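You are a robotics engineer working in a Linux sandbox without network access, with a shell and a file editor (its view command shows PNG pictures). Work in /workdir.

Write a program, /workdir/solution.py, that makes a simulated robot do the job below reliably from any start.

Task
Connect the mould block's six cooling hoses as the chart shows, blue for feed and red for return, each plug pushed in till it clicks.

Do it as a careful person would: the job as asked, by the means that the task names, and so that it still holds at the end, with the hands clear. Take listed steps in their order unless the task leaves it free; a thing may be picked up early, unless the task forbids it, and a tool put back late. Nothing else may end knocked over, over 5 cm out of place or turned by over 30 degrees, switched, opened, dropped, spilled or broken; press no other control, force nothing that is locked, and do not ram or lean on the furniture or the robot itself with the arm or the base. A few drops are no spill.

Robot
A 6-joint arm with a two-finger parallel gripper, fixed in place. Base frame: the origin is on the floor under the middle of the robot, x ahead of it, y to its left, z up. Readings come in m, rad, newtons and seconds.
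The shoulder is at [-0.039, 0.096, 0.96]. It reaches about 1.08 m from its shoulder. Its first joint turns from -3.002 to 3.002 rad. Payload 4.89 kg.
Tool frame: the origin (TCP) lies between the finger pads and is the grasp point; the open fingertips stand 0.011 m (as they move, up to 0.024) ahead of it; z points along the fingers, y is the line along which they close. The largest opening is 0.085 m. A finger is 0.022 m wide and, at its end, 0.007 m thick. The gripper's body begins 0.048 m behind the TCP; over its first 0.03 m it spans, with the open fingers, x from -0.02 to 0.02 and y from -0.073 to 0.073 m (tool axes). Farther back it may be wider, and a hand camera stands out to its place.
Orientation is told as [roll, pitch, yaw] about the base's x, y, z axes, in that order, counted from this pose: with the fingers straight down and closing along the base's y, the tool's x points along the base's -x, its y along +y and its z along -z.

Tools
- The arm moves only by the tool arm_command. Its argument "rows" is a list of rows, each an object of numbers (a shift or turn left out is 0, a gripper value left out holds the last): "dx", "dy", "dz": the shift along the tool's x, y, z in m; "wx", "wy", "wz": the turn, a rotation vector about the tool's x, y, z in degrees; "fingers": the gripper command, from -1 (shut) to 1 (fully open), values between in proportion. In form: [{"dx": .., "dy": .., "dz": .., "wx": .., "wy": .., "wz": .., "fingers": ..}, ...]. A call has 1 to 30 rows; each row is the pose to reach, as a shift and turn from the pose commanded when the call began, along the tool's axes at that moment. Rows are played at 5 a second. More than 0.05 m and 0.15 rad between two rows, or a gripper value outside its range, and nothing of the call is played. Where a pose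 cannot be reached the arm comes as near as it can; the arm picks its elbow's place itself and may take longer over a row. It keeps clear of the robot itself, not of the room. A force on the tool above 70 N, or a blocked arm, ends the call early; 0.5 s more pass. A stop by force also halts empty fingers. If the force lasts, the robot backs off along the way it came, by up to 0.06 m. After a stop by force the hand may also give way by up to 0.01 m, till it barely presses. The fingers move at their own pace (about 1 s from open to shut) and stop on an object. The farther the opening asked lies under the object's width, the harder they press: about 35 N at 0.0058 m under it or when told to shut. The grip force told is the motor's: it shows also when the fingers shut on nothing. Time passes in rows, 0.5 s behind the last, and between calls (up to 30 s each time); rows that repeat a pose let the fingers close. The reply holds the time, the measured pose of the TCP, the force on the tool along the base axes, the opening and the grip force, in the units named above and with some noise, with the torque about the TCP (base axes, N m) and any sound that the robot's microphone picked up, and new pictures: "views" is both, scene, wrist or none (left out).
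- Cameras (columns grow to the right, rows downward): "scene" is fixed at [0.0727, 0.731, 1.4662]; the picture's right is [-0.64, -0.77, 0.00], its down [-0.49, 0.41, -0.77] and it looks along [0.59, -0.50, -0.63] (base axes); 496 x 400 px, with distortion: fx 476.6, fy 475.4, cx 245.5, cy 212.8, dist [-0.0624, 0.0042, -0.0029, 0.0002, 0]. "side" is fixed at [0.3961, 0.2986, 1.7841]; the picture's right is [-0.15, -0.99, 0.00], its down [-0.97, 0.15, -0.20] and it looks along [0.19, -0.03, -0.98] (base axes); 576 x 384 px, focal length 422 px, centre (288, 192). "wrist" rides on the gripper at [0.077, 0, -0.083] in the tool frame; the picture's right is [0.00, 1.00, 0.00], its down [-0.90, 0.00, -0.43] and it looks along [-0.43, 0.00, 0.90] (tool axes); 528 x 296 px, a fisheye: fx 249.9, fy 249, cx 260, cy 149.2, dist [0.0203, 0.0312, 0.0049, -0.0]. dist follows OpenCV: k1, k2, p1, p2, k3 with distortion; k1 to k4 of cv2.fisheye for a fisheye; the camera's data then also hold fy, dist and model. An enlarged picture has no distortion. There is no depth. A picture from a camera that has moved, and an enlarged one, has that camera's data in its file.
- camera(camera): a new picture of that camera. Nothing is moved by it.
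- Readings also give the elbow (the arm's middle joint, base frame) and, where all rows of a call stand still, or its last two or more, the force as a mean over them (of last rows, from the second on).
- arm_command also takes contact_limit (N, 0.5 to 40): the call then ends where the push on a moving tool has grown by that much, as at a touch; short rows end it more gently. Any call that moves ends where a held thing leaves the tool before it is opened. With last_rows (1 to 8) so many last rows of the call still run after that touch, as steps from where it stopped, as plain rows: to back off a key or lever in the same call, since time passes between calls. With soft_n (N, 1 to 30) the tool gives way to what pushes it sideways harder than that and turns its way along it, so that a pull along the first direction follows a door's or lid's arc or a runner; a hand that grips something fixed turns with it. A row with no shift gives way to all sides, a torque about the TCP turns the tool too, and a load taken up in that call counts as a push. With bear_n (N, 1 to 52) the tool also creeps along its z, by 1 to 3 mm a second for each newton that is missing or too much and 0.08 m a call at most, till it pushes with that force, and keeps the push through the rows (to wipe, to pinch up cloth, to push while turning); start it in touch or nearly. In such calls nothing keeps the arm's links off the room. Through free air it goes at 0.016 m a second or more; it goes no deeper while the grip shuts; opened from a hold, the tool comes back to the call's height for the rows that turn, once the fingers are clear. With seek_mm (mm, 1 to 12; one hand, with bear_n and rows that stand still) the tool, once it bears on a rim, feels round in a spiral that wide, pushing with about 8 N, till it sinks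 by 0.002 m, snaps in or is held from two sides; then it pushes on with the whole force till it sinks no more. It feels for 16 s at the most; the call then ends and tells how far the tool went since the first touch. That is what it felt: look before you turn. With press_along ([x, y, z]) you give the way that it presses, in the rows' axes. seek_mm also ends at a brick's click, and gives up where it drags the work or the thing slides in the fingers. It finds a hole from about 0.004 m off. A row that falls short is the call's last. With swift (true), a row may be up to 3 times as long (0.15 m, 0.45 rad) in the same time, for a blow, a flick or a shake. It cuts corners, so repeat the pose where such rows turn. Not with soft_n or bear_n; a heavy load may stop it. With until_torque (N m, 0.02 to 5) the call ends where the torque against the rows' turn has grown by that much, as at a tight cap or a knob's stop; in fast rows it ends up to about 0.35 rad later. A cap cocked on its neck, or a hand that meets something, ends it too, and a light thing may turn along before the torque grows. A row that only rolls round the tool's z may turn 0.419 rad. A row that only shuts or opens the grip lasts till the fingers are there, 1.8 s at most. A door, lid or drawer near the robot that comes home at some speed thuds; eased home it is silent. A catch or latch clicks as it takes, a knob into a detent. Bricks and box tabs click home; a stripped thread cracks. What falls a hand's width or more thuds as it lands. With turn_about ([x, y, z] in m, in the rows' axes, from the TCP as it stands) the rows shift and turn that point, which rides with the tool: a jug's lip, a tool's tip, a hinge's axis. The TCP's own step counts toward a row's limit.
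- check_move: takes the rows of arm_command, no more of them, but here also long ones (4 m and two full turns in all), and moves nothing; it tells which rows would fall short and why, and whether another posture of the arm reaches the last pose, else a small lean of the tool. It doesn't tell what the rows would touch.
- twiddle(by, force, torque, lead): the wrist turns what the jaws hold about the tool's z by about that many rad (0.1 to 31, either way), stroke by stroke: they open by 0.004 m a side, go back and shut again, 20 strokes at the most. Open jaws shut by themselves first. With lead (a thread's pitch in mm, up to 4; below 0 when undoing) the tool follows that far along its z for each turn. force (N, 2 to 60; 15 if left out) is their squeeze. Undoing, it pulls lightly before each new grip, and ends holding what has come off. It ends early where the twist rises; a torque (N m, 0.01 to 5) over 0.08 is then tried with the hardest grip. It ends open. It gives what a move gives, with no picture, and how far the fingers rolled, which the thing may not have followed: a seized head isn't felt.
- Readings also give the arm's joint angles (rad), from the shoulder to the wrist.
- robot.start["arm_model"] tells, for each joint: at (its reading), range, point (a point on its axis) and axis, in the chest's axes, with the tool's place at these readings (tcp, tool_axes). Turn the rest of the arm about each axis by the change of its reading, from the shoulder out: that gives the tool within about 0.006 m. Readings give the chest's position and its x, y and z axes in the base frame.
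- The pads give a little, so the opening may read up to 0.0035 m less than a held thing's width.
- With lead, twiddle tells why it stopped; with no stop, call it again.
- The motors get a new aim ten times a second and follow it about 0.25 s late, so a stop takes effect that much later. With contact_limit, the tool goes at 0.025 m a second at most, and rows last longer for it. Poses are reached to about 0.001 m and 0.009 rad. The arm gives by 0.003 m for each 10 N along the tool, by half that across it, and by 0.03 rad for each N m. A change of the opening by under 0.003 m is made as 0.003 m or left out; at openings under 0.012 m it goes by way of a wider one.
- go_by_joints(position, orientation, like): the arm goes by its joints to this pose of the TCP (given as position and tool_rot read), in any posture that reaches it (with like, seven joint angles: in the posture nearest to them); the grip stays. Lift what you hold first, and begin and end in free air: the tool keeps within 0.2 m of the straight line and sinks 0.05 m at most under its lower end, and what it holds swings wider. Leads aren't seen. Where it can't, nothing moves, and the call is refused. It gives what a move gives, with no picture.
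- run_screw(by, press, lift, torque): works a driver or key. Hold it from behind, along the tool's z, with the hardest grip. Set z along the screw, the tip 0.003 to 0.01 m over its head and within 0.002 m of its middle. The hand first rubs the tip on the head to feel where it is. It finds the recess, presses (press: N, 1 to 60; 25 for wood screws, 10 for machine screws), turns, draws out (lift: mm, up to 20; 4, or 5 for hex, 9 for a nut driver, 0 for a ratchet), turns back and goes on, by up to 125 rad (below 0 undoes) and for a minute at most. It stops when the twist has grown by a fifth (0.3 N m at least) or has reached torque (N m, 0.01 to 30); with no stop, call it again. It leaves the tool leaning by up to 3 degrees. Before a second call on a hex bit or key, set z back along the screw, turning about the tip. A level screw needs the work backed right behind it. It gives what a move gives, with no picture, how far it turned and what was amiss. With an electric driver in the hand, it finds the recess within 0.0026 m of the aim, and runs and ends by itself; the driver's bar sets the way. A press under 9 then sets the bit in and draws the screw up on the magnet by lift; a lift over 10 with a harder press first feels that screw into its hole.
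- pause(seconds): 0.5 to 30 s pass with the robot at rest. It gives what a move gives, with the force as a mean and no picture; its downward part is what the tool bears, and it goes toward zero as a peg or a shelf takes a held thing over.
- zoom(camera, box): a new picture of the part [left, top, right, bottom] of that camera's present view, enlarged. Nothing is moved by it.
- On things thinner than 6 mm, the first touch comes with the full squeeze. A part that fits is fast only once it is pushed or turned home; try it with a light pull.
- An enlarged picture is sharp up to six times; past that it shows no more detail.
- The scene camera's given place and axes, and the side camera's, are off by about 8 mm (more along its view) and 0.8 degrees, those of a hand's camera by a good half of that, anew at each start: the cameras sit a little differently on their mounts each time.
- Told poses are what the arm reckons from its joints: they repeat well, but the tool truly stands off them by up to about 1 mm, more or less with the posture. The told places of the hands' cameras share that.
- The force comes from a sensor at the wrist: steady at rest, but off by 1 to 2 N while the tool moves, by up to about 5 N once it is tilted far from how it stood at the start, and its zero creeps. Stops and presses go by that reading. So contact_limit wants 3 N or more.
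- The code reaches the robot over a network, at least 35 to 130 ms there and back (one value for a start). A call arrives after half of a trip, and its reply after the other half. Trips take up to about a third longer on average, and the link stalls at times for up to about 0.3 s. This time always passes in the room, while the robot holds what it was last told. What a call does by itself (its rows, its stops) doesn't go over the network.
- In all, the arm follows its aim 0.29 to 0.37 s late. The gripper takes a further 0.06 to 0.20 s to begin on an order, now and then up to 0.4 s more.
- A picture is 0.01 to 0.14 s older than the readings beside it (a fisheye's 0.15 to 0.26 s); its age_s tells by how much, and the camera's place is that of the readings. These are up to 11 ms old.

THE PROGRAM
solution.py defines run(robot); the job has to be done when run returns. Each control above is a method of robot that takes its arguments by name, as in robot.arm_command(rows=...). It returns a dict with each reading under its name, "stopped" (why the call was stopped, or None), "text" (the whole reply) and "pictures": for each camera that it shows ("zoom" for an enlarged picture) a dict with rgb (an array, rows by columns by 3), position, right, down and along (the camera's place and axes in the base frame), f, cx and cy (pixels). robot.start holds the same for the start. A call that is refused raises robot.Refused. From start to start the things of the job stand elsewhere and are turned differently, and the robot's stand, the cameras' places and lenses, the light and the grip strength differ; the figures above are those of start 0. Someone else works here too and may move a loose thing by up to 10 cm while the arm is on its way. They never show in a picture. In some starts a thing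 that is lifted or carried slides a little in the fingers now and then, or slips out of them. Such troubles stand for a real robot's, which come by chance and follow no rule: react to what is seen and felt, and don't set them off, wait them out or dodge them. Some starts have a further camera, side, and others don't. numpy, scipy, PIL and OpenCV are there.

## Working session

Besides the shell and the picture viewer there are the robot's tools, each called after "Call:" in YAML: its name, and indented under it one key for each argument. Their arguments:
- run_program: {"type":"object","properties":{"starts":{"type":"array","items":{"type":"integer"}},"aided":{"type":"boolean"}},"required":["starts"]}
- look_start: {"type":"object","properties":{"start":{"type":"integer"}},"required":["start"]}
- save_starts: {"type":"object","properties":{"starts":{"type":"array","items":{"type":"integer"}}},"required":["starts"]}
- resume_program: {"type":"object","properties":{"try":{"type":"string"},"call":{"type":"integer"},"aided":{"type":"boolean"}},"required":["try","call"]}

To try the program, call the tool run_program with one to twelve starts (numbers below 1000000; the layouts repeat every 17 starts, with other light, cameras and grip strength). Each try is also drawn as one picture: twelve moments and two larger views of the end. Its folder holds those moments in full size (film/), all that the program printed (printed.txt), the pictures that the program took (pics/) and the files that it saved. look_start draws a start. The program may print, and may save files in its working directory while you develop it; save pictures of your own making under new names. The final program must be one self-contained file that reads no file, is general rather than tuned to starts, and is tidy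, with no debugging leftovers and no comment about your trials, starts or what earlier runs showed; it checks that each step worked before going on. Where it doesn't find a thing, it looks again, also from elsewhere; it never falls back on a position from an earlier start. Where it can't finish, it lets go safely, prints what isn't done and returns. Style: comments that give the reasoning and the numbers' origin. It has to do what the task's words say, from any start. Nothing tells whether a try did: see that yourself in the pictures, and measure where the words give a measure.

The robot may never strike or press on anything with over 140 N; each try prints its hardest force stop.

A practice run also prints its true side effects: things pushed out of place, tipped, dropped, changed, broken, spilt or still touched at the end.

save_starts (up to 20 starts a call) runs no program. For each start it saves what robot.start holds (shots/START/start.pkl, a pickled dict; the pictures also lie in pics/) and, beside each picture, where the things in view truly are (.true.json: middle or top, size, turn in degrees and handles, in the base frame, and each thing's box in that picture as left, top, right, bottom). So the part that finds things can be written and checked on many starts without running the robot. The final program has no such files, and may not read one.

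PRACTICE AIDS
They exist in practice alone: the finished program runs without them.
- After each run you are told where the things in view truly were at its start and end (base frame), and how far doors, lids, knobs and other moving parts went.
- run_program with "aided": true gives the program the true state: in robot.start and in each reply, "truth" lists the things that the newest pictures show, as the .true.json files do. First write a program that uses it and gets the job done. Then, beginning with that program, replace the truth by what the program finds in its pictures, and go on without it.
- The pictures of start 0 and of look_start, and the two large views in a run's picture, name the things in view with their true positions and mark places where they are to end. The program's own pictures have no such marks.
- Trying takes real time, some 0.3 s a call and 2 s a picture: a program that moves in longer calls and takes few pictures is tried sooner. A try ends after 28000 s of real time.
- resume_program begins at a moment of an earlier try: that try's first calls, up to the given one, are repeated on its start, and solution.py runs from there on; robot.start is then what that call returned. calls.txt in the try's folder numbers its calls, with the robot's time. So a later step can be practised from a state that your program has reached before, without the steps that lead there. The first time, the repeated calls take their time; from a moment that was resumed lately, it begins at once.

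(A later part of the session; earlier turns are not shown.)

```bash
cd /workdir && cat src/d_hoses.py
```

```text
# ---------------------------------------------------------------- plugs

def axis_of(heading, dip):
    """The way a plug points; a positive dip has its nose down."""
    return np.stack(np.broadcast_arrays(np.cos(dip) * np.cos(heading), np.cos(dip) * np.sin(heading), -np.sin(dip)), -1)


class Plug:
    def __init__(self, colour, centre, axis, score=1.0):
        self.colour, self.centre, self.axis, self.score = colour, centre, axis, score
        self.socket = None                   # the socket that its nose is in
        self.proud = 0.0                     # the gap there between sleeve and face
        self.mate = None                     # the plug at the hose's other end
        self.hose = self.at(FERRULE_END)[None]           # its hose's middle line, from the ferrule on

    def at(self, along):
        return self.centre + np.multiply.outer(along, self.axis)

    @property
    def heading(self):
        return heading_of(self.axis)

    @property
    def dip(self):
        return -math.asin(self.axis[2])

    def join(self, mate, hose):
        self.mate, self.hose, mate.mate, mate.hose = mate, hose, self, hose[::-1]

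    def balls(self):
        """The plug as a row of balls: (x, y, z, radius)."""
        along = np.array([-0.019, -0.009, -0.003, 0.003, 0.009, 0.018, 0.025])
        return np.c_[self.at(along), [FERRULE_R] + [SLEEVE_R] * 4 + [NOSE_R] * 2]


def ring(alongs, radius, degrees):
    """Points on a plug as (along, sideways, toward the camera); 0 degrees faces the camera."""
    return np.array([(t, radius * math.sin(math.radians(d)), radius * math.cos(math.radians(d)))
                     for t in alongs for d in degrees])


def on_plug(view, centres, axes, points):
    """Where those points are in the picture, for many poses of the plug at once."""
    sideways = unit(np.cross(axes, view.origin - centres))
    frames = np.stack([axes, sideways, np.cross(sideways, axes)], -2)
    return view.project(centres[:, None] + points @ frames)


SLEEVE_SPOTS = ring((-0.01, -0.003, 0.003, 0.01), SLEEVE_R, (-50, 0, 50))
FERRULE_SPOTS = ring((-0.016, -0.0205), FERRULE_R, (-35, 0, 35))
NOSE_SPOTS = ring((0.019, 0.023, 0.027), NOSE_R, (0,))
HOSE_SPOTS = ring((-0.028, -0.032, -0.036), HOSE_R, (0,))


def edges(alongs, radius, degrees, lengthwise=0):
    """Points of an outline, each with a way across it: outward and, on a rim, along the plug."""
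    outward = ring([lengthwise] * len(alongs), 1.0, degrees)
    return np.stack([ring(alongs, radius, degrees), unit(outward)], 1)


def outline(facing):
    """A plug's outline from afar. Of a front rim, the near half shows from behind (1), the far half from ahead (-1)."""
    arc = np.array([-40, -20, 0, 20, 40])
    return np.vstack([edges(np.linspace(-0.011, 0.011, 6), SLEEVE_R, (-90, 90)),
                      edges((-0.0175, -0.0195, -0.0215), FERRULE_R, (-90, 90)),
                      edges((0.019, 0.022, 0.025), NOSE_R, (-90, 90)),
                      edges([-SLEEVE_HALF], FERRULE_R, arc, 9), edges([FERRULE_END], HOSE_R, arc, 9),
                      edges([SLEEVE_HALF - 0.0002], facing * (SLEEVE_R - 0.0002), (-55, *arc, 55), 9),
                      edges([NOSE_TIP], facing * TIP_R, (-30, 0, 30), 9)])


OUTLINES = {facing: outline(facing) for facing in (1, -1)}
SEATED_OUTLINE = OUTLINES[1][OUTLINES[1][:, 0, 0] < 0.012]
# A held plug is seen close up from behind: its flanks lie in the pads' shade, but both back faces show.
ARC, BACK = np.arange(-70, 71, 14), np.r_[-128:-85:8, 88:131:8]
HELD_OUTLINE = np.vstack([edges([NOSE_TIP], TIP_R, ARC[1:-1], 1), edges((0.023, 0.025), NOSE_R, (-87, 87)),
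                          edges([SLEEVE_HALF - 0.0001], SLEEVE_R - 0.0001, ARC, 1),
                          edges([-SLEEVE_HALF], FERRULE_R, ARC, 1), edges([FERRULE_END], HOSE_R, ARC, 1),
                          edges([0.0007 - SLEEVE_HALF], SLEEVE_R, BACK, -0.5),
                          edges((-0.015, -0.018, -0.021), FERRULE_R, (-86, 86))])


def colour_match(views, colour, centres, axes, nose=0.2):
    """0 to 1: how far sleeve, ferrule, nose and hose have their colours where these poses put them."""
    total, seen = 0.0, 0.0
    for view in views:
        def share(tint, spots):
            return sample(view.tint(tint), on_plug(view, centres, axes, spots)).mean(1)
        sleeve, ferrule = share(colour, SLEEVE_SPOTS), share("metal", FERRULE_SPOTS)
        match = sleeve * ((0.75 - nose) * np.sqrt(ferrule) + 0.25 * ferrule * share(colour, HOSE_SPOTS)
                          + nose * share("metal", NOSE_SPOTS))
        shown = view.shows(view.project(centres), 10)
        total, seen = total + match * shown, seen + shown
    return total / np.maximum(seen, min(2, len(views)))


def edge_match(views, centres, axes, pixels=1.0, shape=None):
    """0 to 1: how far the outlines of these poses lie on edges in the pictures."""
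    total = 0.0
    for view in views:
        step = pixels / view.pixels_per_metre(centres[0])
        facing = 1 if axes[0] @ (centres[0] - view.origin) > 0 else -1
        points, across = np.moveaxis(OUTLINES[facing] if shape is None else shape, 1, 0)
        inner, outer = (sample(view.contrast(), on_plug(view, centres, axes, points + k * step * across)) for k in (-1, 1))
        jump = np.linalg.norm(inner - outer, axis=-1)
        total = total + (jump / (jump + 0.25)).mean(1)
    return total / len(views)


def fit_plug(views, plug, floor, spread=0.002, nose=0.2):
    """The plug's pose that best fits the pictures, near a first guess, and not sunk into the floor."""
    def poses(x):
        return x[:, :3], axis_of(x[:, 3], x[:, 4])

    def score(x):
        centres, axes = poses(x)
        lowest = np.minimum(centres[:, 2] - SLEEVE_R - SLEEVE_HALF * abs(axes[:, 2]),
                            centres[:, 2] - NOSE_R + NOSE_TIP * axes[:, 2])
        return (0.3 * colour_match(views, plug.colour, centres, axes, nose) + edge_match(views, centres, axes)
                - 30 * np.maximum(floor - 0.001 - lowest, 0))

    views = [view for view in views if view.shows(view.project(plug.centre), 10)] or views
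    x = climb(score, [*plug.centre, plug.heading, plug.dip], spread * np.array([1, 1, 1.5, 50, 60]), rounds=10)
    centres, axes = poses(x[None])
    return Plug(plug.colour, centres[0], axes[0], colour_match(views, plug.colour, centres, axes, nose)[0])


def brass_spots(rig, views):
    """Points before the rig at which at least two views show brass: ferrules and noses."""
    step, size = 0.0025, (1.1, 0.44)
    middle = rig.middle - (size[1] / 2 - 0.02) * rig.ahead - SOCKET_HEIGHT * UP
    heights = np.arange(0.008, 0.085, 0.005)
    blurred = [cv2.GaussianBlur(view.tint("brass"), (0, 0), 2) for view in views]
    shares = np.array([[view.flat(image, middle + z * UP, rig.left, rig.ahead, size, step) for z in heights]
                       for view, image in zip(views, blurred)])
    volume = shares.mean(0) * (np.sort(shares, 0)[-2] > 0.4)
    z, row, column = np.nonzero((volume > 0) & (volume == ndimage.maximum_filter(volume, (7, 5, 5))))
    spots = (middle + heights[z, None] * UP + (column[:, None] * step - size[0] / 2) * rig.left
             + (row[:, None] * step - size[1] / 2) * rig.ahead)
    return spots[np.argsort(-volume[z, row, column])[:90]]


def plug_in(rig, views, name):
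    """The plug in a socket, or None. It can only be further in or out, or tilted a little about the mouth."""
    def poses(x):
        axes = axis_of(heading_of(rig.inward[name]) + x[:, 1], x[:, 2])
        return rig.sockets[name] - (SLEEVE_HALF + x[:, :1]) * axes, axes

    def score(x):
        return (0.3 * colour_match(views, colour, *poses(x), nose=0) + edge_match(views, *poses(x), shape=SEATED_OUTLINE)
                - 0.5 * (x[:, 1:] ** 2).sum(1))

    views = [view for view in views if view.shows(view.project(rig.sockets[name] - 0.02 * rig.inward[name]), 10)]
    if len(views) < 2:
        return None
    tries = np.array([(proud, 0, dip) for proud in np.arange(0, 0.014, 0.002) for dip in (0, -0.1)])
    matches = {colour: colour_match(views, colour, *poses(tries), nose=0) for colour in ("blue", "red")}
    colour = max(matches, key=lambda c: matches[c].max())
    if matches[colour].max() < 0.35:
        return None
    x = climb(score, tries[matches[colour].argmax()], [0.002, 0.04, 0.04])
    centres, axes = poses(x[None])
    plug = Plug(colour, centres[0], axes[0], colour_match(views, colour, centres, axes, nose=0)[0])
    plug.socket, plug.proud = name, x[0]
    return plug if plug.score > 0.5 else None


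def find_plugs(rig, views):
    """Every plug in the pictures: those in sockets, then those that lie free."""
    plugs = [plug for plug in (plug_in(rig, views, name) for name in rig.sockets) if plug]

    def known(centre, reach):
        return any(np.linalg.norm(centre - plug.centre) < reach for plug in plugs)

    turns = axis_of(*np.mgrid[0:2 * math.pi:0.17, -0.2:1.0:0.2].reshape(2, -1))
    axes, guesses = np.vstack([turns, turns]), []
    for spot in brass_spots(rig, views):
        centres = np.vstack([spot + 0.018 * turns, spot - 0.022 * turns])    # taken as a ferrule, as a nose
        free = (rig.gap(centres) > 0.005) & (centres[:, 2] > rig.bench + 0.004)
        for colour in ("blue", "red"):
            match = colour_match(views, colour, centres, axes) * free
            guesses.append(Plug(colour, centres[match.argmax()], axes[match.argmax()], match.max()))
    for guess in sorted(guesses, key=lambda guess: -guess.score):
        if guess.score > 0.35 and not known(guess.centre, 0.012):
            plug = fit_plug(views, guess, rig.bench)
            # Both ends are brass, so try it the other way round as well.
            plug = max(plug, fit_plug(views, Plug(plug.colour, plug.centre, -plug.axis), rig.bench, 0.001), key=lambda p: p.score)
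            print('  guess', guess.colour, guess.centre, round(guess.score, 2), '->', plug.centre, round(plug.heading, 2), round(plug.dip, 2), round(plug.score, 2), round(edge_match(views, plug.centre[None], plug.axis[None])[0], 2)) if VERBOSE else 0  #D
            if plug.score > 0.45 and not known(plug.centre, 0.014):
                plugs.append(plug)
    return plugs
VERBOSE = False  #D


# ---------------------------------------------------------------- hoses

STEP = 0.005                                 # between the points of a traced hose
HIDDEN = 0.45                                # the credit for a point at which a hose might be, unseen


def hose_map(rig, view, colour):
    """Per pixel, 1 on a hose's middle line, 0 on the bare bench, and no number behind the fingers.

    The middle is one radius from an edge, which also holds where two hoses lie side by side.
    """
    radius = HOSE_R * view.pixels_per_metre(view.on_level(view.size / 2, rig.bench + 0.015))
    fine = cv2.resize(view.tint(colour), None, fx=3, fy=3, interpolation=cv2.INTER_LINEAR) > 0.5
    depth = cv2.distanceTransform(fine.astype(np.uint8), cv2.DIST_L2, 5)[1::3, 1::3] / 3
    credit = np.maximum(1 - abs(depth - radius) / radius, HIDDEN * np.minimum(depth / radius, 1))
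    other = np.maximum(view.tint("red" if colour == "blue" else "blue"), view.tint("brass"))
    credit = np.maximum(credit, HIDDEN * cv2.erode(other, disc(1))).astype(np.float32)
    for part, (_, paint, *_) in PARTS.items():
        if paint == colour:
            cv2.fillConvexPoly(credit, cv2.convexHull(np.int32(view.project(rig.corners(part)))), HIDDEN)
    return np.where(view.clear > 0.5, credit, np.float32(np.nan))


def traces(rig, views, maps, plug, length):
    """The likeliest courses of so much of a plug's hose, and the misfit summed along each."""
    swerves = np.mgrid[-0.3:0.31:0.15, -0.2:0.21:0.2].reshape(2, -1).T      # a hose bends by 17 mm radius at most
    paths, costs = plug.at(FERRULE_END)[None, None], np.zeros((1, 1))
    ways = np.array([[plug.heading + math.pi, -plug.dip]])
    for _ in range(round(length / STEP)):
        tried = (ways[:, None] + swerves).reshape(-1, 2)
        parent = np.repeat(np.arange(len(ways)), len(swerves))
        points = paths[parent, -1] + STEP * axis_of(*tried.T)
        credits = np.array([sample(image, view.project(points), np.nan) for view, image in zip(views, maps)])
        credit = HIDDEN + np.nansum(credits - HIDDEN, 0) / np.maximum(np.isfinite(credits).sum(0), 2)
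        cost = (costs[parent, -1] + 1 - credit + np.tile(swerves**2 @ [1.5, 1.5], len(ways))
                + 200 * np.maximum(rig.bench + HOSE_R - 0.001 - points[:, 2], 0))
        order = np.argsort(cost)[:1500]
        cells = np.floor(np.c_[points[order] / [0.002, 0.002, 0.004], tried[order] / 0.25]).astype(np.int64)
        keep = order[np.sort(np.unique(cells @ 1000 ** np.arange(5), return_index=True)[1])[:350]]
        paths = np.concatenate([paths[parent[keep]], points[keep, None]], 1)
        costs, ways = np.c_[costs[parent[keep]], cost[keep]], tried[keep]
    return paths, costs


def join(first, second):
    """The best whole hose made of two half traces that meet head on: (misfit per point, course)."""
    best = (1.0, None)
    for i, j in ((-1, -1), (-2, -2), (-3, -3), (-4, -4), (-1, -2), (-2, -3), (-3, -4)):
        gaps = cdist(first[0][:, i], second[0][:, j])
        kinks = cdist(first[0][:, i] - first[0][:, i - 1], second[0][:, j - 1] - second[0][:, j]) / STEP
        count = first[0].shape[1] + second[0].shape[1] + i + j
        misfit = (first[1][:, i, None] + second[1][:, j] + (gaps / 0.003) ** 2 + 3 * kinks**2
                  + ((count * STEP - HOSE_LENGTH) / 0.012) ** 2) / count
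        a, b = np.unravel_index(misfit.argmin(), misfit.shape)
        if misfit[a, b] < best[0]:
            best = (misfit[a, b], np.vstack([first[0][a, :i], second[0][b, j::-1]]))
    return best


def pair_up(rig, views, plugs, colour, believed):
    """Trace the hoses of these plugs of one colour. Gives the plugs, each with its mate where that is found.

    Where hoses run side by side the pictures allow two readings; then the pairs of places in believed decide.
    """
    maps = [hose_map(rig, view, colour) for view in views]
    halves = [traces(rig, views, maps, plug, HOSE_LENGTH / 2 + 2 * STEP) for plug in plugs]
    hoses = {pair: join(halves[pair[0]], halves[pair[1]]) for pair in itertools.combinations(range(len(plugs)), 2)}
    hoses = {pair: hose for pair, hose in hoses.items() if hose[0] < 0.55}
    note('  hoses', {k: (round(float(v[0]), 2), len(v[1])) for k, v in hoses.items()}) if VERBOSE else 0  #D

    def known(pair):
        return any(cdist([plugs[k].centre for k in pair], ends).min(0).max() < 0.015 for ends in believed)

    def worth(pairs):                        # two hoses can't run along one line
        shared = sum((cdist(hoses[a][1], hoses[b][1]).min(1) < HOSE_R).mean() for a, b in itertools.combinations(pairs, 2))
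        return sum(0.6 - hoses[pair][0] + 0.15 * known(pair) for pair in pairs) - shared

    choices = [pairs for count in range(4) for pairs in itertools.combinations(hoses, count)
               if len({end for pair in pairs for end in pair}) == 2 * count]
    for plug, (paths, _) in zip(plugs, halves):
        plug.hose = paths[0]
    for a, b in max(choices, key=worth):
        plugs[a].join(plugs[b], hoses[a, b][1])

    # A plug that is half hidden is missed, or fitted the wrong way round, but its hose leads to it.
    for plug in sorted(plugs, key=lambda plug: -plug.score):
        if plug.mate or plug.score < 0.6 or plug not in plugs:
            continue
        paths, costs = traces(rig, views, maps, plug, HOSE_LENGTH - 3 * STEP)
        axes = unit(paths[:, -1] - paths[:, -3])
        centres = paths[:, -1] + (3 * STEP - FERRULE_END) * axes
        misfits = costs[:, -1] / costs.shape[1] - 0.2 * colour_match(views, colour, centres, axes)
        best = misfits.argmin()
        mate = fit_plug(views, Plug(colour, centres[best], axes[best]), rig.bench, 0.003)
        there = [other for other in plugs if np.linalg.norm(other.centre - mate.centre) < 0.015]
        note('  follow', plug.centre, round(misfits[best], 2), mate.centre, round(mate.score, 2), len(there)) if VERBOSE else 0  #D
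        in_view = sum(view.shows(view.project(mate.centre), 10) for view in views) >= 2
        if misfits[best] < 0.4 and in_view and not any(other.mate or other.socket or other is plug for other in there):
            plug.join(mate, np.vstack([paths[best], np.linspace(paths[best, -1], mate.at(FERRULE_END), 4)[1:]]))
            plugs = [other for other in plugs if other not in there] + [mate]
    return plugs


def find_hoses(rig, views, believed):
    plugs = find_plugs(rig, views)
    return [plug for colour in ("blue", "red")
            for plug in pair_up(rig, views, [p for p in plugs if p.colour == colour], colour, believed)]
```

```bash
cd /workdir && cat src/c_rig.py; cat dev/build.py dev/rec.py dev/sum.py dev/plan.py dev/show.py dev/resume.py
```

```text
# ---------------------------------------------------------------- block, manifolds and sockets

def manifold_pairs(view):
    """Likely places of the (feed, return) manifolds: thick blue and red patches ROW_SPAN apart."""
    z = BENCH_GUESS + 0.7 * PART_HEIGHT
    found = {}
    for colour in ("blue", "red"):
        mask = cv2.morphologyEx((view.tint(colour) > 0.6).astype(np.uint8), cv2.MORPH_CLOSE, disc(2))
        count, labels, stats, _ = cv2.connectedComponentsWithStats(cv2.morphologyEx(mask, cv2.MORPH_OPEN, disc(6)))
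        found[colour] = []
        for i in range(1, count):
            uv = np.argwhere(labels == i)[:, ::-1].mean(0)
            if view.rays(uv)[2] < -0.1:
                place = view.on_level(uv, z)
                area = stats[i, cv2.CC_STAT_AREA] / view.pixels_per_metre(place) ** 2
                if 0.002 < area < 0.025 and np.linalg.norm(place[:2]) < 1.1:
                    found[colour].append(place)
    pairs = []
    for feed, back in itertools.product(found["blue"], found["red"]):
        ahead = left_of(back - feed)         # the feed is on the left, seen from the front
        miss = abs(np.linalg.norm(back - feed) - ROW_SPAN)
        distance = ahead @ (feed + back) / 2
        if miss < 0.06 and ahead[0] > 0.7:   # the chart has such patches too, but stands behind
            pairs.append((miss + 0.5 * distance, feed, back))
    return [pair[1:] for pair in sorted(pairs, key=lambda pair: pair[0])]


def dark_spots(view):
    """Centres and long diameters (pixels) of filled dark ellipses: the mouths of empty sockets."""
    value = view.rgb.max(2)
    dark = value < 0.62 * cv2.medianBlur(value, min(int(0.1 * view.f), 200) | 1).astype(np.float32)
    count, labels, stats, _ = cv2.connectedComponentsWithStats(dark.astype(np.uint8))
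    spots = []
    for i in np.nonzero((stats[:, cv2.CC_STAT_AREA] > 25) & (stats[:, cv2.CC_STAT_AREA] < 3000))[0]:
        uv = np.argwhere(labels == i)[:, ::-1]
        short, long = 4 * np.sqrt(np.maximum(np.linalg.eigvalsh(np.cov(uv.T)), 1e-6))
        if len(uv) > 0.95 * math.pi * short * long / 4 and short > 0.35 * long and view.shows(uv, 1).all():
            spots.append([*uv.mean(0), long])
    return np.array(spots).reshape(-1, 3)


def socket_row(view, part):
    """The part's sockets from left to right, if the view shows them all; their spacing gives the range."""
    names, colour = PARTS[part][:2]
    spots = dark_spots(view)
    spots = spots[view.rays(spots[:, :2])[:, 2] < -0.15]
    places = view.on_level(spots[:, :2], BENCH_GUESS + SOCKET_HEIGHT)
    best = (0.003, None)
    for first, last in itertools.permutations(range(len(spots)), 2):
        span = places[last] - places[first]
        scale = PITCH * (len(names) - 1) / np.linalg.norm(span)
        if not 0.6 < scale < 1.6 or left_of(span) @ view.axes[2] < 0.2:
            continue
        misses, picked = cKDTree(places).query(np.linspace(places[first], places[last], len(names)))
        row = view.origin + (places[picked] - view.origin) * scale
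        bores = spots[picked, 2] / view.pixels_per_metre(row)
        beside = view.project(row + 0.3 * PITCH * unit(span))
        tints = {c: np.median(sample(view.tint(c), beside)) for c in ("blue", "red")}
        seen = max(tints, key=tints.get) if max(tints.values()) > 0.6 else "grey"
        if seen == colour and np.all(abs(bores / BORE - 1) < 0.4) and misses.max() < best[0]:
            best = (misses.max(), row)
    return best[1]


class Rig:
    """Block and manifolds: where each socket is and which way it leads in."""

    def __init__(self, middles, headings):
        self.middles, self.headings = dict(zip(PARTS, middles)), dict(zip(PARTS, headings))
        self.sockets, self.inward = {}, {}
        for part, (names, *_) in PARTS.items():
            inward = level(self.headings[part])
            for k, name in enumerate(names):
                self.sockets[name] = self.middles[part] + left_of(inward) * PITCH * ((len(names) - 1) / 2 - k)
                self.inward[name] = inward
        self.middle = self.middles["block"]
        self.bench = self.middle[2] - SOCKET_HEIGHT
        self.ahead = left_of(self.middles["return"] - self.middles["feed"])
        self.left = left_of(self.ahead)
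        self.heading = heading_of(self.ahead)

    def corners(self, part):
        half, depth = PARTS[part][2:]
        inward = level(self.headings[part])
        foot = self.middles[part] - SOCKET_HEIGHT * UP
        return np.array([foot + i * half * left_of(inward) + j * depth * inward + k * PART_HEIGHT * UP
                         for i, j, k in itertools.product((-1, 1), (0, 1), (0, 1))])

    def gap(self, points):
        """Distance of points from the nearest of the three parts."""
        gaps = []
        for part, (_, _, half, depth) in PARTS.items():
            inward = level(self.headings[part])
            centre = self.middles[part] + inward * depth / 2 + (PART_HEIGHT / 2 - SOCKET_HEIGHT) * UP
            out = abs((points - centre) @ np.array([inward, left_of(inward), UP]).T) - [depth / 2, half, PART_HEIGHT / 2]
            gaps.append(np.linalg.norm(np.maximum(out, 0), axis=-1) + np.minimum(out.max(-1), 0))
        return np.min(gaps, axis=0)


def adjust(pictures, rows):
    """Fit the parts' places and the hand camera's mounting error to the sockets in all pictures."""
    def rig_of(x):
        return Rig([np.r_[x[7 + 3 * i:9 + 3 * i], x[6]] for i in range(3)], x[9::3])

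    x = np.r_[np.zeros(6), np.mean([row[:, 2].mean() for row in rows]),
              np.concatenate([[*row.mean(0)[:2], heading_of(left_of(row[-1] - row[0]))] for row in rows])]
    spots = [dark_spots(View(picture))[:, :2] for picture in pictures]
    for reach in (0.011, 0.003):             # a socket's label is 20 mm over it
        sockets = np.array(list(rig_of(x).sockets.values()))
        matches = []
        for picture, seen in zip(pictures, spots):
            if len(seen):
                view = View(picture, x[:6])
                misses, nearest = cKDTree(seen).query(view.project(sockets))
                good = misses < reach * view.pixels_per_metre(sockets)
                matches.append((picture, good, seen[nearest[good]]))

        def errors(x):
            sockets = np.array(list(rig_of(x).sockets.values()))
            pixels = [(View(picture, x[:6]).project(sockets[good]) - uv).ravel() for picture, good, uv in matches]
            # In units of their spread: 0.4 px, and the told 4 mm and 0.008 rad of the mount.
            return np.concatenate([np.concatenate(pixels) / 0.4, x[:3] / 0.004, x[3:6] / 0.008])

        fit = least_squares(errors, x, loss="soft_l1", x_scale=0.001)
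        x = fit.x
    if sum(good.sum() for _, good, _ in matches) < 24 or np.median(abs(fit.fun)) > 2:
        raise Failed("the sockets don't fit together in the pictures")
    return rig_of(x), x[:6]


def rough_places(arm):
    """Guesses at the manifolds' places: from the fixed cameras, then from a sweep with the hand's."""
    pictures = arm.robot.start["pictures"]
    for name in pictures:
        yield from manifold_pairs(View(pictures[name]))[:1]
    for heading in (0.0, 0.5, -0.5, 1.0, -1.0):
        target = 0.95 * level(heading) + BENCH_GUESS * UP
        yield from manifold_pairs(arm.look(target, 0.7, WIDE_BOX, heading, 0.45))[:2]


def survey(arm):
    """Find the twelve sockets. The views differ in turn, lean and roll, which also calibrates the camera."""
    from_both_sides = [(-0.4, 0.55, 0.0, 0.27), (0.4, 0.55, 0.0, 0.27)]
    rolled = [(0.0, 0.3, -0.6, 0.29), (0.0, 0.85, 0.0, 0.27), (0.0, 0.3, 0.6, 0.29)]
    further = [(0.0, 0.5, 0.0, 0.36), (0.2, 0.35, 0.0, 0.32)]
    for feed, back in rough_places(arm):
        ahead = left_of(back - feed)
        pictures, rows = [], []
        for part, share in zip(PARTS, (0.0, 0.5, 1.0)):
            target = feed + share * (back - feed) - 0.02 * ahead - 0.01 * UP
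            stations = rolled if part == "block" else from_both_sides
            found = []
            for k, (turn, lean, roll, distance) in enumerate(stations + further):
                if k >= len(stations) and found:
                    break
                view = arm.look(target, distance, FACE_BOX, heading_of(ahead) + turn, lean, spin=roll)
                pictures.append(view.picture)
                row = socket_row(view, part)
                if row is not None:
                    found.append(row)
                    target = row.mean(0)
            if not found:
                break
            rows.append(np.mean(found, axis=0))
        else:
            rig, arm.trim = adjust(pictures, rows)
            return rig, [View(picture, arm.trim) for picture in pictures]
    raise Failed("the block and its manifolds weren't found")


# ---------------------------------------------------------------- the chart

def glyphs(ink):
    """Cut a line of text (ink 0 to 1) into its letters and digits, at one size; hyphens drop out."""
    lines = np.nonzero((ink > 0.5).any(1))[0]
    if len(lines) < 8:
        return []
    ink = ink[lines[0]:lines[-1] + 1]
    height = np.linspace(0, 1, len(ink))
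    inked = (ink[(height < 0.42) | (height > 0.82)] > 0.5).any(0)       # a hyphen lies between
    cuts = [cut for cut, in ndimage.find_objects(ndimage.label(inked)[0]) if cut.stop - cut.start > 0.25 * len(ink)]
    shapes = [cv2.GaussianBlur(cv2.resize(ink[:, cut], (20, 24), interpolation=cv2.INTER_AREA), (0, 0), 1) for cut in cuts]
    return [unit((shape - shape.mean()).ravel()) for shape in shapes]


def socket_label(rig, views, name):
    """The letter or digit printed over a socket, from the views that face it best."""
    middle = rig.sockets[name] + 0.023 * UP
    for view in sorted(views, key=lambda v: -unit(middle - v.origin) @ (v.axes[2] + 0.5 * rig.inward[name])):
        if view.shows(view.project(middle), 25):
            green = view.rgb[..., 1].astype(np.float32)
            patch = view.flat(green, middle, -left_of(rig.inward[name]), -UP, (0.032, 0.03), 0.0005)
            contrast = abs(patch - np.median(patch))
            found = glyphs(np.clip(contrast / (np.percentile(contrast, 93) + 1), 0, 1))
            if len(found) == 1:
                return found[0]
    raise Failed("a socket's label couldn't be read")


def chart_links(rig, view, labels):
    """Read the chart's line of pairs ("1-B"), matching its signs to the labels on the parts."""
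    def flat(image):                         # the chart stands behind the block and leans back by about 25 degrees
        return view.flat(image, rig.middle + 0.14 * rig.ahead + 0.10 * UP, -rig.left, -unit(UP + 0.5 * rig.ahead),
                         (0.6, 0.3), 0.0005)

    light = flat(view.rgb.min(2).astype(np.float32))
    paper = cv2.morphologyEx(light, cv2.MORPH_CLOSE, np.ones((21, 21), np.uint8))
    dark = 1 - light / (paper + 1)
    dark /= np.maximum(cv2.dilate(dark, np.ones((31, 31), np.uint8)), 0.4)
    ink = {c: dark * cv2.dilate(np.uint8(flat(view.tint(c)) > 0.15), disc(4)) for c in ("blue", "red")}
    _, _, stats, _ = cv2.connectedComponentsWithStats((np.maximum(*ink.values()) > 0.5).astype(np.uint8))
    x, y, w, h, area = stats[1:].T.astype(float)
    signs = np.c_[x + w / 2, y + h / 2, h][(h > 20) & (h < 70) & (w > 0.4 * h) & (w < 2.6 * h) & (area > 0.25 * w * h)]
    line = signs[:0]
    for a, b in itertools.combinations(signs, 2):
        if abs(b[0] - a[0]) > 5 * abs(b[1] - a[1]):
            off = signs[:, 1] - a[1] - (signs[:, 0] - a[0]) * (b[1] - a[1]) / (b[0] - a[0])
            line = max(line, signs[(abs(off) < 0.2 * a[2]) & (abs(signs[:, 2] / a[2] - 1) < 0.2)], key=len)
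    if len(line) < 6:
        return None
    columns = np.arange(line[:, 0].min() - 1.3 * line[0, 2], line[:, 0].max() + 1.3 * line[0, 2])
    middles, heights = (np.polyval(np.polyfit(line[:, 0], line[:, k], 1), columns) for k in (1, 2))
    rows = middles + np.linspace(-0.62, 0.62, 50)[:, None] * heights
    colours = {name: colour for names, colour, *_ in PARTS.values() for name in names}
    best = (0.7, None)                       # right signs match by 0.85 and more
    for slant in np.linspace(-0.15, 0.15, 7):
        strip = np.stack([columns + slant * (rows - middles), rows], -1)
        read = [(colour, shape) for colour in ink for shape in glyphs(sample(ink[colour], strip))]
        if len(read) == len(labels):
            likeness = np.array([[shape @ label for label in labels.values()] for _, shape in read])
            which, names = linear_sum_assignment(likeness, maximize=True)
            links = [Link(read[k][0], *(list(labels)[n] for n in sorted(names[k:k + 2]))) for k in range(0, len(read), 2)]
            sensible = all({colours[link.left], colours[link.right]} == {link.colour, "grey"} for link in links)
            if sensible and likeness[which, names].min() > best[0]:
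                best = (likeness[which, names].min(), links)
    note('chart', best[0])  #D
    return best[1]


def read_chart(arm, rig, views):
    labels = {name: socket_label(rig, views, name) for name in rig.sockets}
    for side, distance, lean in ((0.0, 0.38, 0.75), (0.04, 0.44, 0.7), (-0.04, 0.36, 0.6), (0.0, 0.5, 0.6)):
        target = rig.middle + 0.14 * rig.ahead + 0.11 * UP + side * rig.left
        links = chart_links(rig, arm.look(target, distance, FACE_BOX, rig.heading, lean), labels)
        if links:
            return links
    raise Failed("the chart couldn't be read")
"""python3 dev/build.py [main.py|-] [--final]: join the parts into solution.py"""
import sys,glob
parts=sorted(glob.glob('/workdir/src/*.py'))
s=''.join(open(p).read() for p in parts)
args=[a for a in sys.argv[1:] if not a.startswith('--')]
if '--final' in sys.argv:
    s=''.join(l for l in s.splitlines(True) if not l.rstrip().endswith('#D'))
else:
    for a in args: s+='\n\n'+open(a).read()
    s+=open('/workdir/dev/rec.py').read()
compile(s,'solution.py','exec')
open('/workdir/solution.py','w').write(s); print(len(s.splitlines()),'lines')


import pickle as _pk, time as _tm
np.set_printoptions(precision=4, suppress=True, linewidth=220)
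class _Rec:
    def __init__(s, robot):
        s._r = robot; s.start = robot.start; s.Refused = robot.Refused; s.n = 0
        s._f = open('log.pkl', 'wb'); s._put('start', {}, robot.start)
    def _put(s, name, args, o):
        o = dict(o)
        if 'pictures' in o:
            o['pictures'] = {k: dict(P, rgb=cv2.imencode('.png', np.asarray(P['rgb']))[1]) for k, P in o['pictures'].items()}
        _pk.dump((s.n, name, args, o), s._f); s._f.flush(); s.n += 1
    def __getattr__(s, name):
        def call(**kw):
            o = getattr(s._r, name)(**kw)
            s._put(name, kw, o)
            if name == 'arm_command' and (o['stopped'] or 'heard' in o['text']):
                note(f"    t={o['t']} F={o.get('mean force') or o['ft_force']} w={o['width']}", o['stopped'] or '', *[l for l in o['text'].splitlines() if l.startswith('heard')])
            return o
        return call
_run = run
def run(robot):
    global REC
    REC = _Rec(robot)
    _run(REC)
_notes = open('notes.txt', 'w')
def note(*a):
    print(f'[{REC.n}]', *a, file=_notes, flush=True)
def keep_rig(rig, arm):
    _pk.dump((list(rig.middles.values()), list(rig.headings.values()), arm.trim), open('rig.pkl', 'wb'))
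_looks = open('looks.pkl', 'wb')
def keep(views, plugs):
    _pk.dump((REC.n, len(views), [dict(colour=p.colour, centre=p.centre, axis=p.axis, score=p.score, socket=p.socket, hose=p.hose,
              mate=plugs.index(p.mate) if p.mate in plugs else None) for p in plugs]), _looks); _looks.flush()
    nm = lambda p: '?' if p is None else p.socket or 'o'
    note('LOOK', *[p.colour[0] + nm(p) + nm(p.mate) for p in plugs if p.mate not in plugs or plugs.index(p) < plugs.index(p.mate)])
"""sum.py run-prefix : short account of runs"""
import sys,glob,re
for d in sorted(glob.glob(f'/workdir/runs/{sys.argv[1]}*'),key=lambda d:int(d.split('start')[1])):
    out=[]
    for l in open(d+'/notes.txt'):
        n=l.split(']')[0][1:]; w=l.split('] ',1)[1].split()
        if not w: continue
        if w[0]=='FIRST': out.append(f'{w[1]}({float(w[-1])*1000:.0f})')
        elif w[0]=='SECOND':
            v=[float(x) for x in re.findall(r'-?\d+\.\d*',l.split('lies')[1])]; out.append(f'{w[1]}<{v[1]*1000:.0f},{-v[0]*1000:.0f}>')
        elif w[0]=='HOME' and w[2]!='True': out.append('NOCLICK')
        elif w[0]=='MISHAP': out.append(f'MISHAP@{n}[{" ".join(w[1:])[:38]}]')
        elif w[0] in('PUSH','UNPLUG'): out.append(f'{w[0]}@{n}:'+'/'.join(w[1:]))
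        elif w[0] in('DOUBT','shift','ASIDE'): out.append(f'{w[0].upper()}@{n}')
        elif w[0]=='entry' and abs(float(re.findall(r'-?\d+\.\d*',l)[0]))>5: out.append(f'BLOCKED@{n}')
        elif 'heard' in l and w[0]!='push' and not l.rstrip().endswith('heard: snap'): out.append(f'@{n}:'+l.split('heard')[1].strip(': \n'))
    print(d.split('/')[-1],' '.join(out),'|',open(d+'/printed.txt').read().strip()[-40:].replace('\n',' '))
"""plan.py run:call ... : plan view of what a look found (mm; x = along the face, y = out), with heights"""
exec(open('/workdir/dev/lib.py').read())
def plan(rig,plugs,title='',s0=-130,s1=660,k=1.0,extra=()):
    im=np.full((int(360*k),int((s1-s0)*k),3),235,np.uint8)
    def P(X):
        d=np.asarray(X)-rig.sockets['1']
        return np.int32(np.stack([(-1000*d@rig.left-s0)*k,(-1000*d@rig.ahead+25)*k],-1)*16)
    for o in (0,100,200,300): cv2.line(im,(0,int((o+25)*k)),(im.shape[1],int((o+25)*k)),(200,200,200))
    for n,S in rig.sockets.items(): cv2.putText(im,n,tuple(P(S)//16+[-4,-5]),0,0.45,(0,0,0))
    segs=[]
    for p in plugs:
        if p.mate in plugs and plugs.index(p.mate)<plugs.index(p): continue
        for a,b in zip(p.hose[:-1],p.hose[1:]): segs.append((a[2],a,b,p.colour,0.007))
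    for p in plugs:
        segs+= [(p.centre[2],p.at(-0.013),p.at(0.013),p.colour,0.012),(p.centre[2]-0.001,p.at(-0.023),p.at(0.029),'brass',0.007)]
    for z,a,b,c,w in sorted(segs,key=lambda s:s[0]):
        t=float(np.clip((z-rig.bench)/0.05,0,1.2))
        col={'blue':(120+110*t,170*t,60*t),'red':(60*t,150*t,130+100*t),'brass':(0,170,200)}[c]
        cv2.line(im,tuple(P(a)),tuple(P(b)),col,max(1,int(w*1000*k)),cv2.LINE_AA,4)
    for X in extra: cv2.circle(im,tuple(P(X)),60,(0,120,0),1,cv2.LINE_AA,4)
    cv2.putText(im,title,(4,im.shape[0]-6),0,0.5,(0,0,0))
    return im
if __name__=='__main__':
    ims=[]; cols=2; kw={}
    for a in sys.argv[1:]:
        if a[0]=='c': cols=int(a[1:]); continue
        if a[0]=='k': kw['k']=float(a[1:]); continue
        run,*ns=a.split(':'); rig,_=rig_of_run(run)
        for n,k,ps in looks(run):
            if not ns or str(n) in ns[0].split(','): ims.append(plan(rig,ps,f'{run}:{n}',**kw))
    grid(ims,'view/g.png',cols,rot=False)
"""show.py run:call[:view] ... : overlay of the look that ended at that call, or the plain picture of that call"""
exec(open('/workdir/dev/lib.py').read())
import functools
ims=[]; scale=1.3; cols=2
LL=functools.lru_cache(None)(load)
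for a in sys.argv[1:]:
    if a.startswith('x'): scale=float(a[1:]); continue
    if a.startswith('c'): cols=int(a[1:]); continue
    run,n,*k=a.split(':'); n=int(n); rig,trim=rig_of_run(run); Z=[(m,P) for m,P in zooms(LL(run)) if m<n]
    lk=[l for l in looks(run) if l[0]==n]
    v=View(Z[-1-(int(k[0]) if k else (1 if lk else 0))][1],trim)
    im=draw(v,lk[0][2] if lk else [],scale)
    ims.append(im)
grid(ims,'view/g.png',cols)
"""resume.py run main.py : build solution.py for resume_program; main.py defines main(robot, arm, rig)"""
import sys,subprocess
exec(open('/workdir/dev/lib.py').read())
run,main=sys.argv[1:3]
import os
src=run
while not os.path.exists(f'/workdir/runs/{src}/rig.pkl'): raise SystemExit('no rig')
s=load(run,False)[0][3]; rig,trim=rig_of_run(run)
txt=open(main).read()+f'''

def run(robot):
    class Fake:
        start = dict(robot.start, arm_model={s["arm_model"]!r}, pictures=dict(wrist=dict(rgb=np.zeros((296, 528, 3)))))
    Fake.start["chest position"] = {s["chest position"]!r}
    if "position" not in Fake.start:
        Fake.start.update({{k: v for k, v in robot.pause(seconds=0.5).items() if k != "pictures"}})
    arm = Arm(Fake)
    arm.robot, arm.trim = robot, np.array({list(map(float,trim))!r})
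    rig = Rig(np.array({np.array(list(rig.middles.values())).tolist()!r}), {list(map(float,rig.headings.values()))!r})
    keep_rig(rig, arm)
    REC.first = Fake.start
    main(robot, arm, rig)
LINKS = [Link("blue", *p) for p in ("1B", "2C", "3A")] + [Link("red", *p) for p in ("D6", "E4", "F5")]
'''
open('/workdir/dev/_main.py','w').write(txt)
subprocess.run(['python3','/workdir/dev/build.py','/workdir/dev/_main.py'])
```

```bash
cd /workdir && python3 dev/build.py && ls runs | tail -20
```

```text
1544 lines
010_start13
010_start15
010_start2
010_start3
010_start4
010_start6
010_start7
010_start8
010_start9
011_start0
012_start0
012_start9
013_start0
013_start10
013_start2
013_start7
014_start10
015_start10
016_start10
017_start10
```

Call:
run_program:
  starts: [0,2,7,10]
  aided: true

```text
start 0: the program ran to its end; ended at 906 s after 402 calls; force stops 0; side effects: none; picture: runs/018_start0/film.png
truly, at the start (base frame, m): blue hose middle [0.558, 0.585, 0.745]; blue hose plug middle [0.662, 0.564, 0.748], turned 65.0 degrees; blue hose plug middle [0.641, 0.519, 0.748], turned 65.0 degrees; blue hose middle [0.575, 0.426, 0.745]; blue hose plug middle [0.682, 0.426, 0.748], turned 77.0 degrees; blue hose plug middle [0.67, 0.377, 0.748], turned 77.0 degrees; blue hose middle [0.564, 0.278, 0.745]; blue hose plug middle [0.657, 0.33, 0.748], turned 106.0 degrees; blue hose plug middle [0.671, 0.282, 0.748], turned 106.0 degrees; red hose middle [0.586, 0.205, 0.747]; red hose plug middle [0.688, 0.232, 0.748], turned 91.0 degrees; red hose plug middle [0.69, 0.182, 0.749], turned 91.0 degrees; red hose middle [0.581, 0.143, 0.748]; red hose plug middle [0.675, 0.102, 0.749], turned 54.0 degrees; red hose plug middle [0.661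, 0.076, 0.748], turned 63.0 degrees; red hose middle [0.595, -0.042, 0.745]
truly, at the end (base frame, m): blue hose middle [0.64, 0.403, 0.782]; blue hose plug middle [0.747, 0.425, 0.788], turned 90.0 degrees; blue hose plug middle [0.74, 0.375, 0.788], turned 91.0 degrees; blue hose middle [0.65, 0.424, 0.775]; blue hose plug middle [0.747, 0.514, 0.788], turned 92.0 degrees; blue hose plug middle [0.741, 0.331, 0.788], turned 89.0 degrees; blue hose middle [0.651, 0.379, 0.777]; blue hose plug middle [0.747, 0.47, 0.788], turned 91.0 degrees; blue hose plug middle [0.742, 0.286, 0.788], turned 89.0 degrees; red hose middle [0.663, 0.116, 0.775]; red hose plug middle [0.743, 0.239, 0.788], turned 94.0 degrees; red hose plug middle [0.747, -0.004, 0.788], turned 87.0 degrees; red hose middle [0.645, 0.091, 0.781]; red hose plug middle [0.744, 0.15, 0.788], turned 92.0 degrees; red hose plug middle [0.747, 0.04, 0.788], turned 89.0 degrees; red hose middle [0.644, 0.137, 0.776]
All six hoses are connected as the chart shows.

start 2: the program ran to its end; ended at 939 s after 430 calls; force stops 0; side effects: none; picture: runs/018_start2/film.png
truly, at the start (base frame, m): blue hose middle [0.644, 0.447, 0.745]; blue hose plug middle [0.744, 0.482, 0.748], turned 96.0 degrees; blue hose plug middle [0.75, 0.433, 0.748], turned 96.0 degrees; blue hose middle [0.66, 0.349, 0.745]; blue hose plug middle [0.765, 0.369, 0.748], turned 87.0 degrees; blue hose plug middle [0.762, 0.319, 0.748], turned 87.0 degrees; blue hose middle [0.745, 0.245, 0.748]; blue hose plug middle [0.84, 0.286, 0.748], turned 101.0 degrees; blue hose plug middle [0.85, 0.255, 0.748], turned 106.0 degrees; red hose middle [0.773, 0.195, 0.748]; red hose plug middle [0.877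, 0.172, 0.749], turned 65.0 degrees; red hose plug middle [0.855, 0.128, 0.748], turned 65.0 degrees; red hose middle [0.717, 0.081, 0.745]; red hose plug middle [0.823, 0.072, 0.748], turned 72.0 degrees; red hose plug middle [0.807, 0.024, 0.748], turned 72.0 degrees; red hose middle [0.646, -0.087, 0.745]
truly, at the end (base frame, m): blue hose middle [0.805, 0.319, 0.778]; blue hose plug middle [0.897, 0.419, 0.788], turned 91.0 degrees; blue hose plug middle [0.896, 0.22, 0.788], turned 89.0 degrees; blue hose middle [0.805, 0.365, 0.776]; blue hose plug middle [0.897, 0.464, 0.788], turned 92.0 degrees; blue hose plug middle [0.895, 0.265, 0.788], turned 88.0 degrees; blue hose middle [0.792, 0.344, 0.782]; blue hose plug middle [0.897, 0.375, 0.788], turned 90.0 degrees; blue hose plug middle [0.894, 0.309, 0.788], turned 91.0 degrees; red hose middle [0.795, 0.036, 0.779]; red hose plug middle [0.897, 0.084, 0.788], turned 91.0 degrees; red hose plug middle [0.897, -0.01, 0.788], turned 90.0 degrees; red hose middle [0.81, 0.058, 0.777]; red hose plug middle [0.896, 0.173, 0.788], turned 94.0 degrees; red hose plug middle [0.897, -0.054, 0.788], turned 88.0 degrees; red hose middle [0.795, 0.084, 0.775]
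All six hoses are connected as the chart shows.

start 7: the program crashed; ended at 546 s after 243 calls; force stops 0; side effects: cw blue hose0 b is still touched; picture: runs/018_start7/film.png
truly, at the start (base frame, m): blue hose middle [0.608, 0.624, 0.745]; blue hose plug middle [0.714, 0.627, 0.748], turned 78.0 degrees; blue hose plug middle [0.704, 0.578, 0.748], turned 78.0 degrees; blue hose middle [0.657, 0.464, 0.745]; blue hose plug middle [0.746, 0.521, 0.748], turned 108.0 degrees; blue hose plug middle [0.763, 0.474, 0.748], turned 109.0 degrees; blue hose middle [0.673, 0.466, 0.752]; blue hose plug middle [0.736, 0.384, 0.749], turned 26.0 degrees; blue hose plug middle [0.717, 0.371, 0.749], turned 37.0 degrees; red hose middle [0.619, 0.274, 0.745]; red hose plug middle [0.71, 0.329, 0.748], turned 107.0 degrees; red hose plug middle [0.725, 0.281, 0.748], turned 108.0 degrees; red hose middle [0.653, 0.188, 0.745]; red hose plug middle [0.752, 0.228, 0.748], turned 98.0 degrees; red hose plug middle [0.759, 0.178, 0.748], turned 99.0 degrees; red hose middle [0.591, 0.102, 0.745]
truly, at the end (base frame, m): blue hose middle [0.688, 0.524, 0.78]; blue hose plug middle [0.797, 0.615, 0.788], turned 91.0 degrees; blue hose plug middle [0.761, 0.419, 0.789], turned 89.0 degrees; blue hose middle [0.657, 0.464, 0.745]; blue hose plug middle [0.747, 0.519, 0.749], turned 107.0 degrees; blue hose plug middle [0.763, 0.474, 0.749], turned 109.0 degrees; blue hose middle [0.673, 0.466, 0.752]; blue hose plug middle [0.733, 0.383, 0.749], turned 23.0 degrees; blue hose plug middle [0.717, 0.371, 0.749], turned 37.0 degrees; red hose middle [0.713, 0.213, 0.775]; red hose plug middle [0.797, 0.331, 0.788], turned 93.0 degrees; red hose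 plug middle [0.797, 0.096, 0.788], turned 87.0 degrees; red hose middle [0.695, 0.236, 0.778]; red hose plug middle [0.797, 0.287, 0.788], turned 91.0 degrees; red hose plug middle [0.797, 0.185, 0.788], turned 90.0 degrees; red hose middle [0.695, 0.191, 0.781]
Traceback (most recent call last):
  File "solution.py", line 1479, in connect
    steps[link][0](*steps[link][1:])
    ~~~~~~~~~~~~~~^^^^^^^^^^^^^^^^^^
  File "solution.py", line 1429, in second_end
    self.record(name, self.fitter.insert(name))
                      ~~~~~~~~~~~~~~~~~~^^^^^^
  File "solution.py", line 1260, in insert
    raise Mishap("the plug sits too askew in the fingers")
<run_path>.Mishap: the plug sits too askew in the fingers

During handling of the above exception, another exception occurred:

Traceback (most recent call last):
  File "solution.py", line 1533, in run
    _run(REC)
    ~~~~^^^^^
  File "solution.py", line 1500, in run
    undone = Job(arm, rig, read_chart(arm, rig, views)).finish()
  File "solution.py", line 1489, in finish
    undone[colour] = self.connect(colour, tries)
                     ~~~~~~~~~~~~^^^^^^^^^^^^^^^
  File "solution.py", line 1482, in connect
    self.fitter.recover()
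    ~~~~~~~~~~~~~~~~~~~^^
  File "solution.py", line 1326, in recover
    way = [self.aloft(point.centre, self.height, point.heading) for point in (self.grip.plug(arm.aim), self.origin)] * away
          ~~~~~~~~~~~~~~~~~~~~~~~~~~~~~~~~~~~~~~~~~~~~~~~~~~~~~~~~~~~~~~~~~~~~~~~~~~~~~~~~~~~~~~~~~~~~~~~~~~~~~~~~~~~^~~~~~
TypeError: can't multiply sequence by non-int of type 'numpy.bool'

start 10: the program ran to its end; ended at 747 s after 347 calls; force stops 0; side effects: none; picture: runs/018_start10/film.png
truly, at the start (base frame, m): blue hose middle [0.642, 0.486, 0.745]; blue hose plug middle [0.747, 0.502, 0.748], turned 86.0 degrees; blue hose plug middle [0.743, 0.453, 0.748], turned 86.0 degrees; blue hose middle [0.589, 0.327, 0.745]; blue hose plug middle [0.69, 0.361, 0.748], turned 95.0 degrees; blue hose plug middle [0.695, 0.311, 0.748], turned 95.0 degrees; blue hose middle [0.693, 0.341, 0.752]; blue hose plug middle [0.794, 0.329, 0.748], turned 75.0 degrees; blue hose plug middle [0.781, 0.28, 0.748], turned 76.0 degrees; red hose middle [0.701, 0.146, 0.745]; red hose plug middle [0.799, 0.186, 0.748], turned 99.0 degrees; red hose plug middle [0.807, 0.136, 0.748], turned 99.0 degrees; red hose middle [0.602, 0.056, 0.745]; red hose plug middle [0.702, 0.091, 0.748], turned 96.0 degrees; red hose plug middle [0.707, 0.041, 0.748], turned 96.0 degrees; red hose middle [0.705, -0.124, 0.745]
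truly, at the end (base frame, m): blue hose middle [0.754, 0.369, 0.776]; blue hose plug middle [0.847, 0.465, 0.788], turned 92.0 degrees; blue hose plug middle [0.847, 0.274, 0.788], turned 88.0 degrees; blue hose middle [0.743, 0.349, 0.783]; blue hose plug middle [0.847, 0.375, 0.788], turned 90.0 degrees; blue hose plug middle [0.847, 0.318, 0.788], turned 89.0 degrees; blue hose middle [0.753, 0.328, 0.782]; blue hose plug middle [0.847, 0.42, 0.788], turned 92.0 degrees; blue hose plug middle [0.847, 0.229, 0.788], turned 88.0 degrees; red hose middle [0.763, 0.063, 0.775]; red hose plug middle [0.847, 0.182, 0.788], turned 93.0 degrees; red hose plug middle [0.847, -0.054, 0.788], turned 88.0 degrees; red hose middle [0.745, 0.087, 0.778]; red hose plug middle [0.847, 0.137, 0.788], turned 91.0 degrees; red hose plug middle [0.847, 0.036, 0.788], turned 89.0 degrees; red hose middle [0.745, 0.041, 0.781]
All six hoses are connected as the chart shows.
```

```bash
cd /workdir && python3 dev/sum.py 018 && tail -40 runs/018_start7/notes.txt
```

```text
018_start0 D(-80) 6<-96,43> 4(75) E<81,36> F(-105) 5<-101,80> ASIDE@158 5<-86,97> ASIDE@175 5<-70,129> ASIDE@193 5<-104,139> 1(-80) B<-92,33> 2(-70) C<-87,35> A(50) 3<43,24> |  hoses are connected as the chart shows.
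018_start2 D(-110) 6<-100,44> BLOCKED@64 NOCLICK 6<-94,28> E(-80) 4<-80,33> ASIDE@128 4<-92,32> BLOCKED@159 F(-100) MISHAP@181[something is in the fingers' way] 5(105) ASIDE@188 5(105) F<100,48> 1(-80) B<-90,32> C(110) 2<134,62> 3(-55) A<-60,30> |  hoses are connected as the chart shows.
018_start7 D(-65) 6<-88,31> ASIDE@51 6<-109,217> 4(70) E<76,32> 5(105) F<106,52> 1(-55) B<-77,29> MISHAP@244[the plug sits too askew in the fingers] | sequence by non-int of type 'numpy.bool'
018_start10 6(80) D<92,36> E(-80) 4<-88,40> 5(110) F<114,57> B(110) 1<101,48> 2(-75) C<-96,56> 3(-50) A<-58,28> |  hoses are connected as the chart shows.
[175] LOOK boo boo rD6 rE4 r5o
[175] SECOND F lies [-0.0516  0.1063 -0.0369] 0.49 0.24 0.93
[178] refit [0.081  0.2111 1.0947] -0.007 0.24 1.0
[178] hold 0.2 5.1 0.0238 [-0.0039 -0.0002  0.0192] 0.26 roll -0.0
[180] descent False -4.1 [ 0.2 -0.4  0.8]
[186] held [-0.0085 -0.0008  0.0167  0.2449 -0.0027] 0.43 [0.43 0.43 0.43]
[186] mouth F [ 0.   -0.05  0.1 ] 0.98
[188] entry [-0.45  0.02  0.38]
[189] push 0.019 [-16.62  -2.78   4.74] 12.7 
[190] push 0.0215 [-22.98  -3.31   5.84] 13.7 
[191]     t=427.5 F=[-17.8, -3.16, 3.55] w=0.0167  heard: snap
[191] push 0.024 [-17.51  -2.64   3.61] 17.5 heard: snap
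[194] HOME F True
[200] LOOK boo boo rD6 rE4 rF5
[206] LOOK boo boo boo rDo rE? rF?
[206]   option 1 [0.744  0.5191 0.7492] cost 21.9 room 18.0 landing -0.08 14.5 ridden 18.4 outlook 4.1
[206]   option B [0.7018 0.5782 0.7491] cost 10.9 room 16.1 landing 0.08 -5.7 ridden 0 outlook 1.3
[206]   option 1 [0.712  0.6273 0.7489] cost 5.3 room 17.7 landing -0.055 2.3 ridden 0 outlook 1.3
[206]   option B [0.7611 0.472  0.7492] cost 21.7 room 16.3 landing 0.08 14.7 ridden 18.8 outlook 4.1
[206]   option 1 [0.7322 0.3844 0.7508] cost 14.8 room -1.4 landing -0.055 2.3 ridden 0 outlook 2.8
[206]   option B [0.716  0.3725 0.7502] cost 28.6 room -4.7 landing 0.08 -5.7 ridden 0 outlook 2.8
[206] FIRST 1 [0.712  0.6273 0.7489] -0.055
[209] refit [0.1195 0.0142 0.5665] 0.003 -0.03 0.93
[209] hold 0.7 17.7 0.0288 [-0.0029 -0.0008  0.0214] 0.4 roll 0.0
[211] descent False -2.4 [-2.4 -0.2  3.6]
[220] held [-0.0005 -0.0006  0.0198  0.3867  0.0059] 0.5 [0.5 0.5 0.5]
[220] mouth 1 [-0.0001 -0.05   -0.05  ] 0.99
[222] entry [-2.99  1.45  0.71]
[223] push 0.019 [-19.42  -2.28   1.55] 12.8 
[224]     t=501.4 F=[-16.49, -0.9, 0.82] w=0.0167  heard: snap
[224] push 0.0215 [-15.87  -1.06   0.82] 16.8 heard: snap
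[227] HOME 1 True
[233] LOOK b1o boo boo rD? rE? rF?
[233] SECOND B lies [-0.0288 -0.0767 -0.039 ] -0.27 -0.02 0.78
[236] refit [ 0.5874  0.4264 -0.4569] 0.014 -0.03 1.0
[236] hold 8.4 1.9 0.0238 [0.0103 0.0007 0.0177] 0.26 roll 0.09
[238] descent False -2.1 [-1.1 -1.   3.2]
[244] held [ 0.0132 -0.0005  0.0164  0.267  -0.0054] 0.43 [0.43 0.43 0.43]
[244] mouth B [ 0.   -0.05 -0.2 ] 0.91
[244] MISHAP the plug sits too askew in the fingers
```

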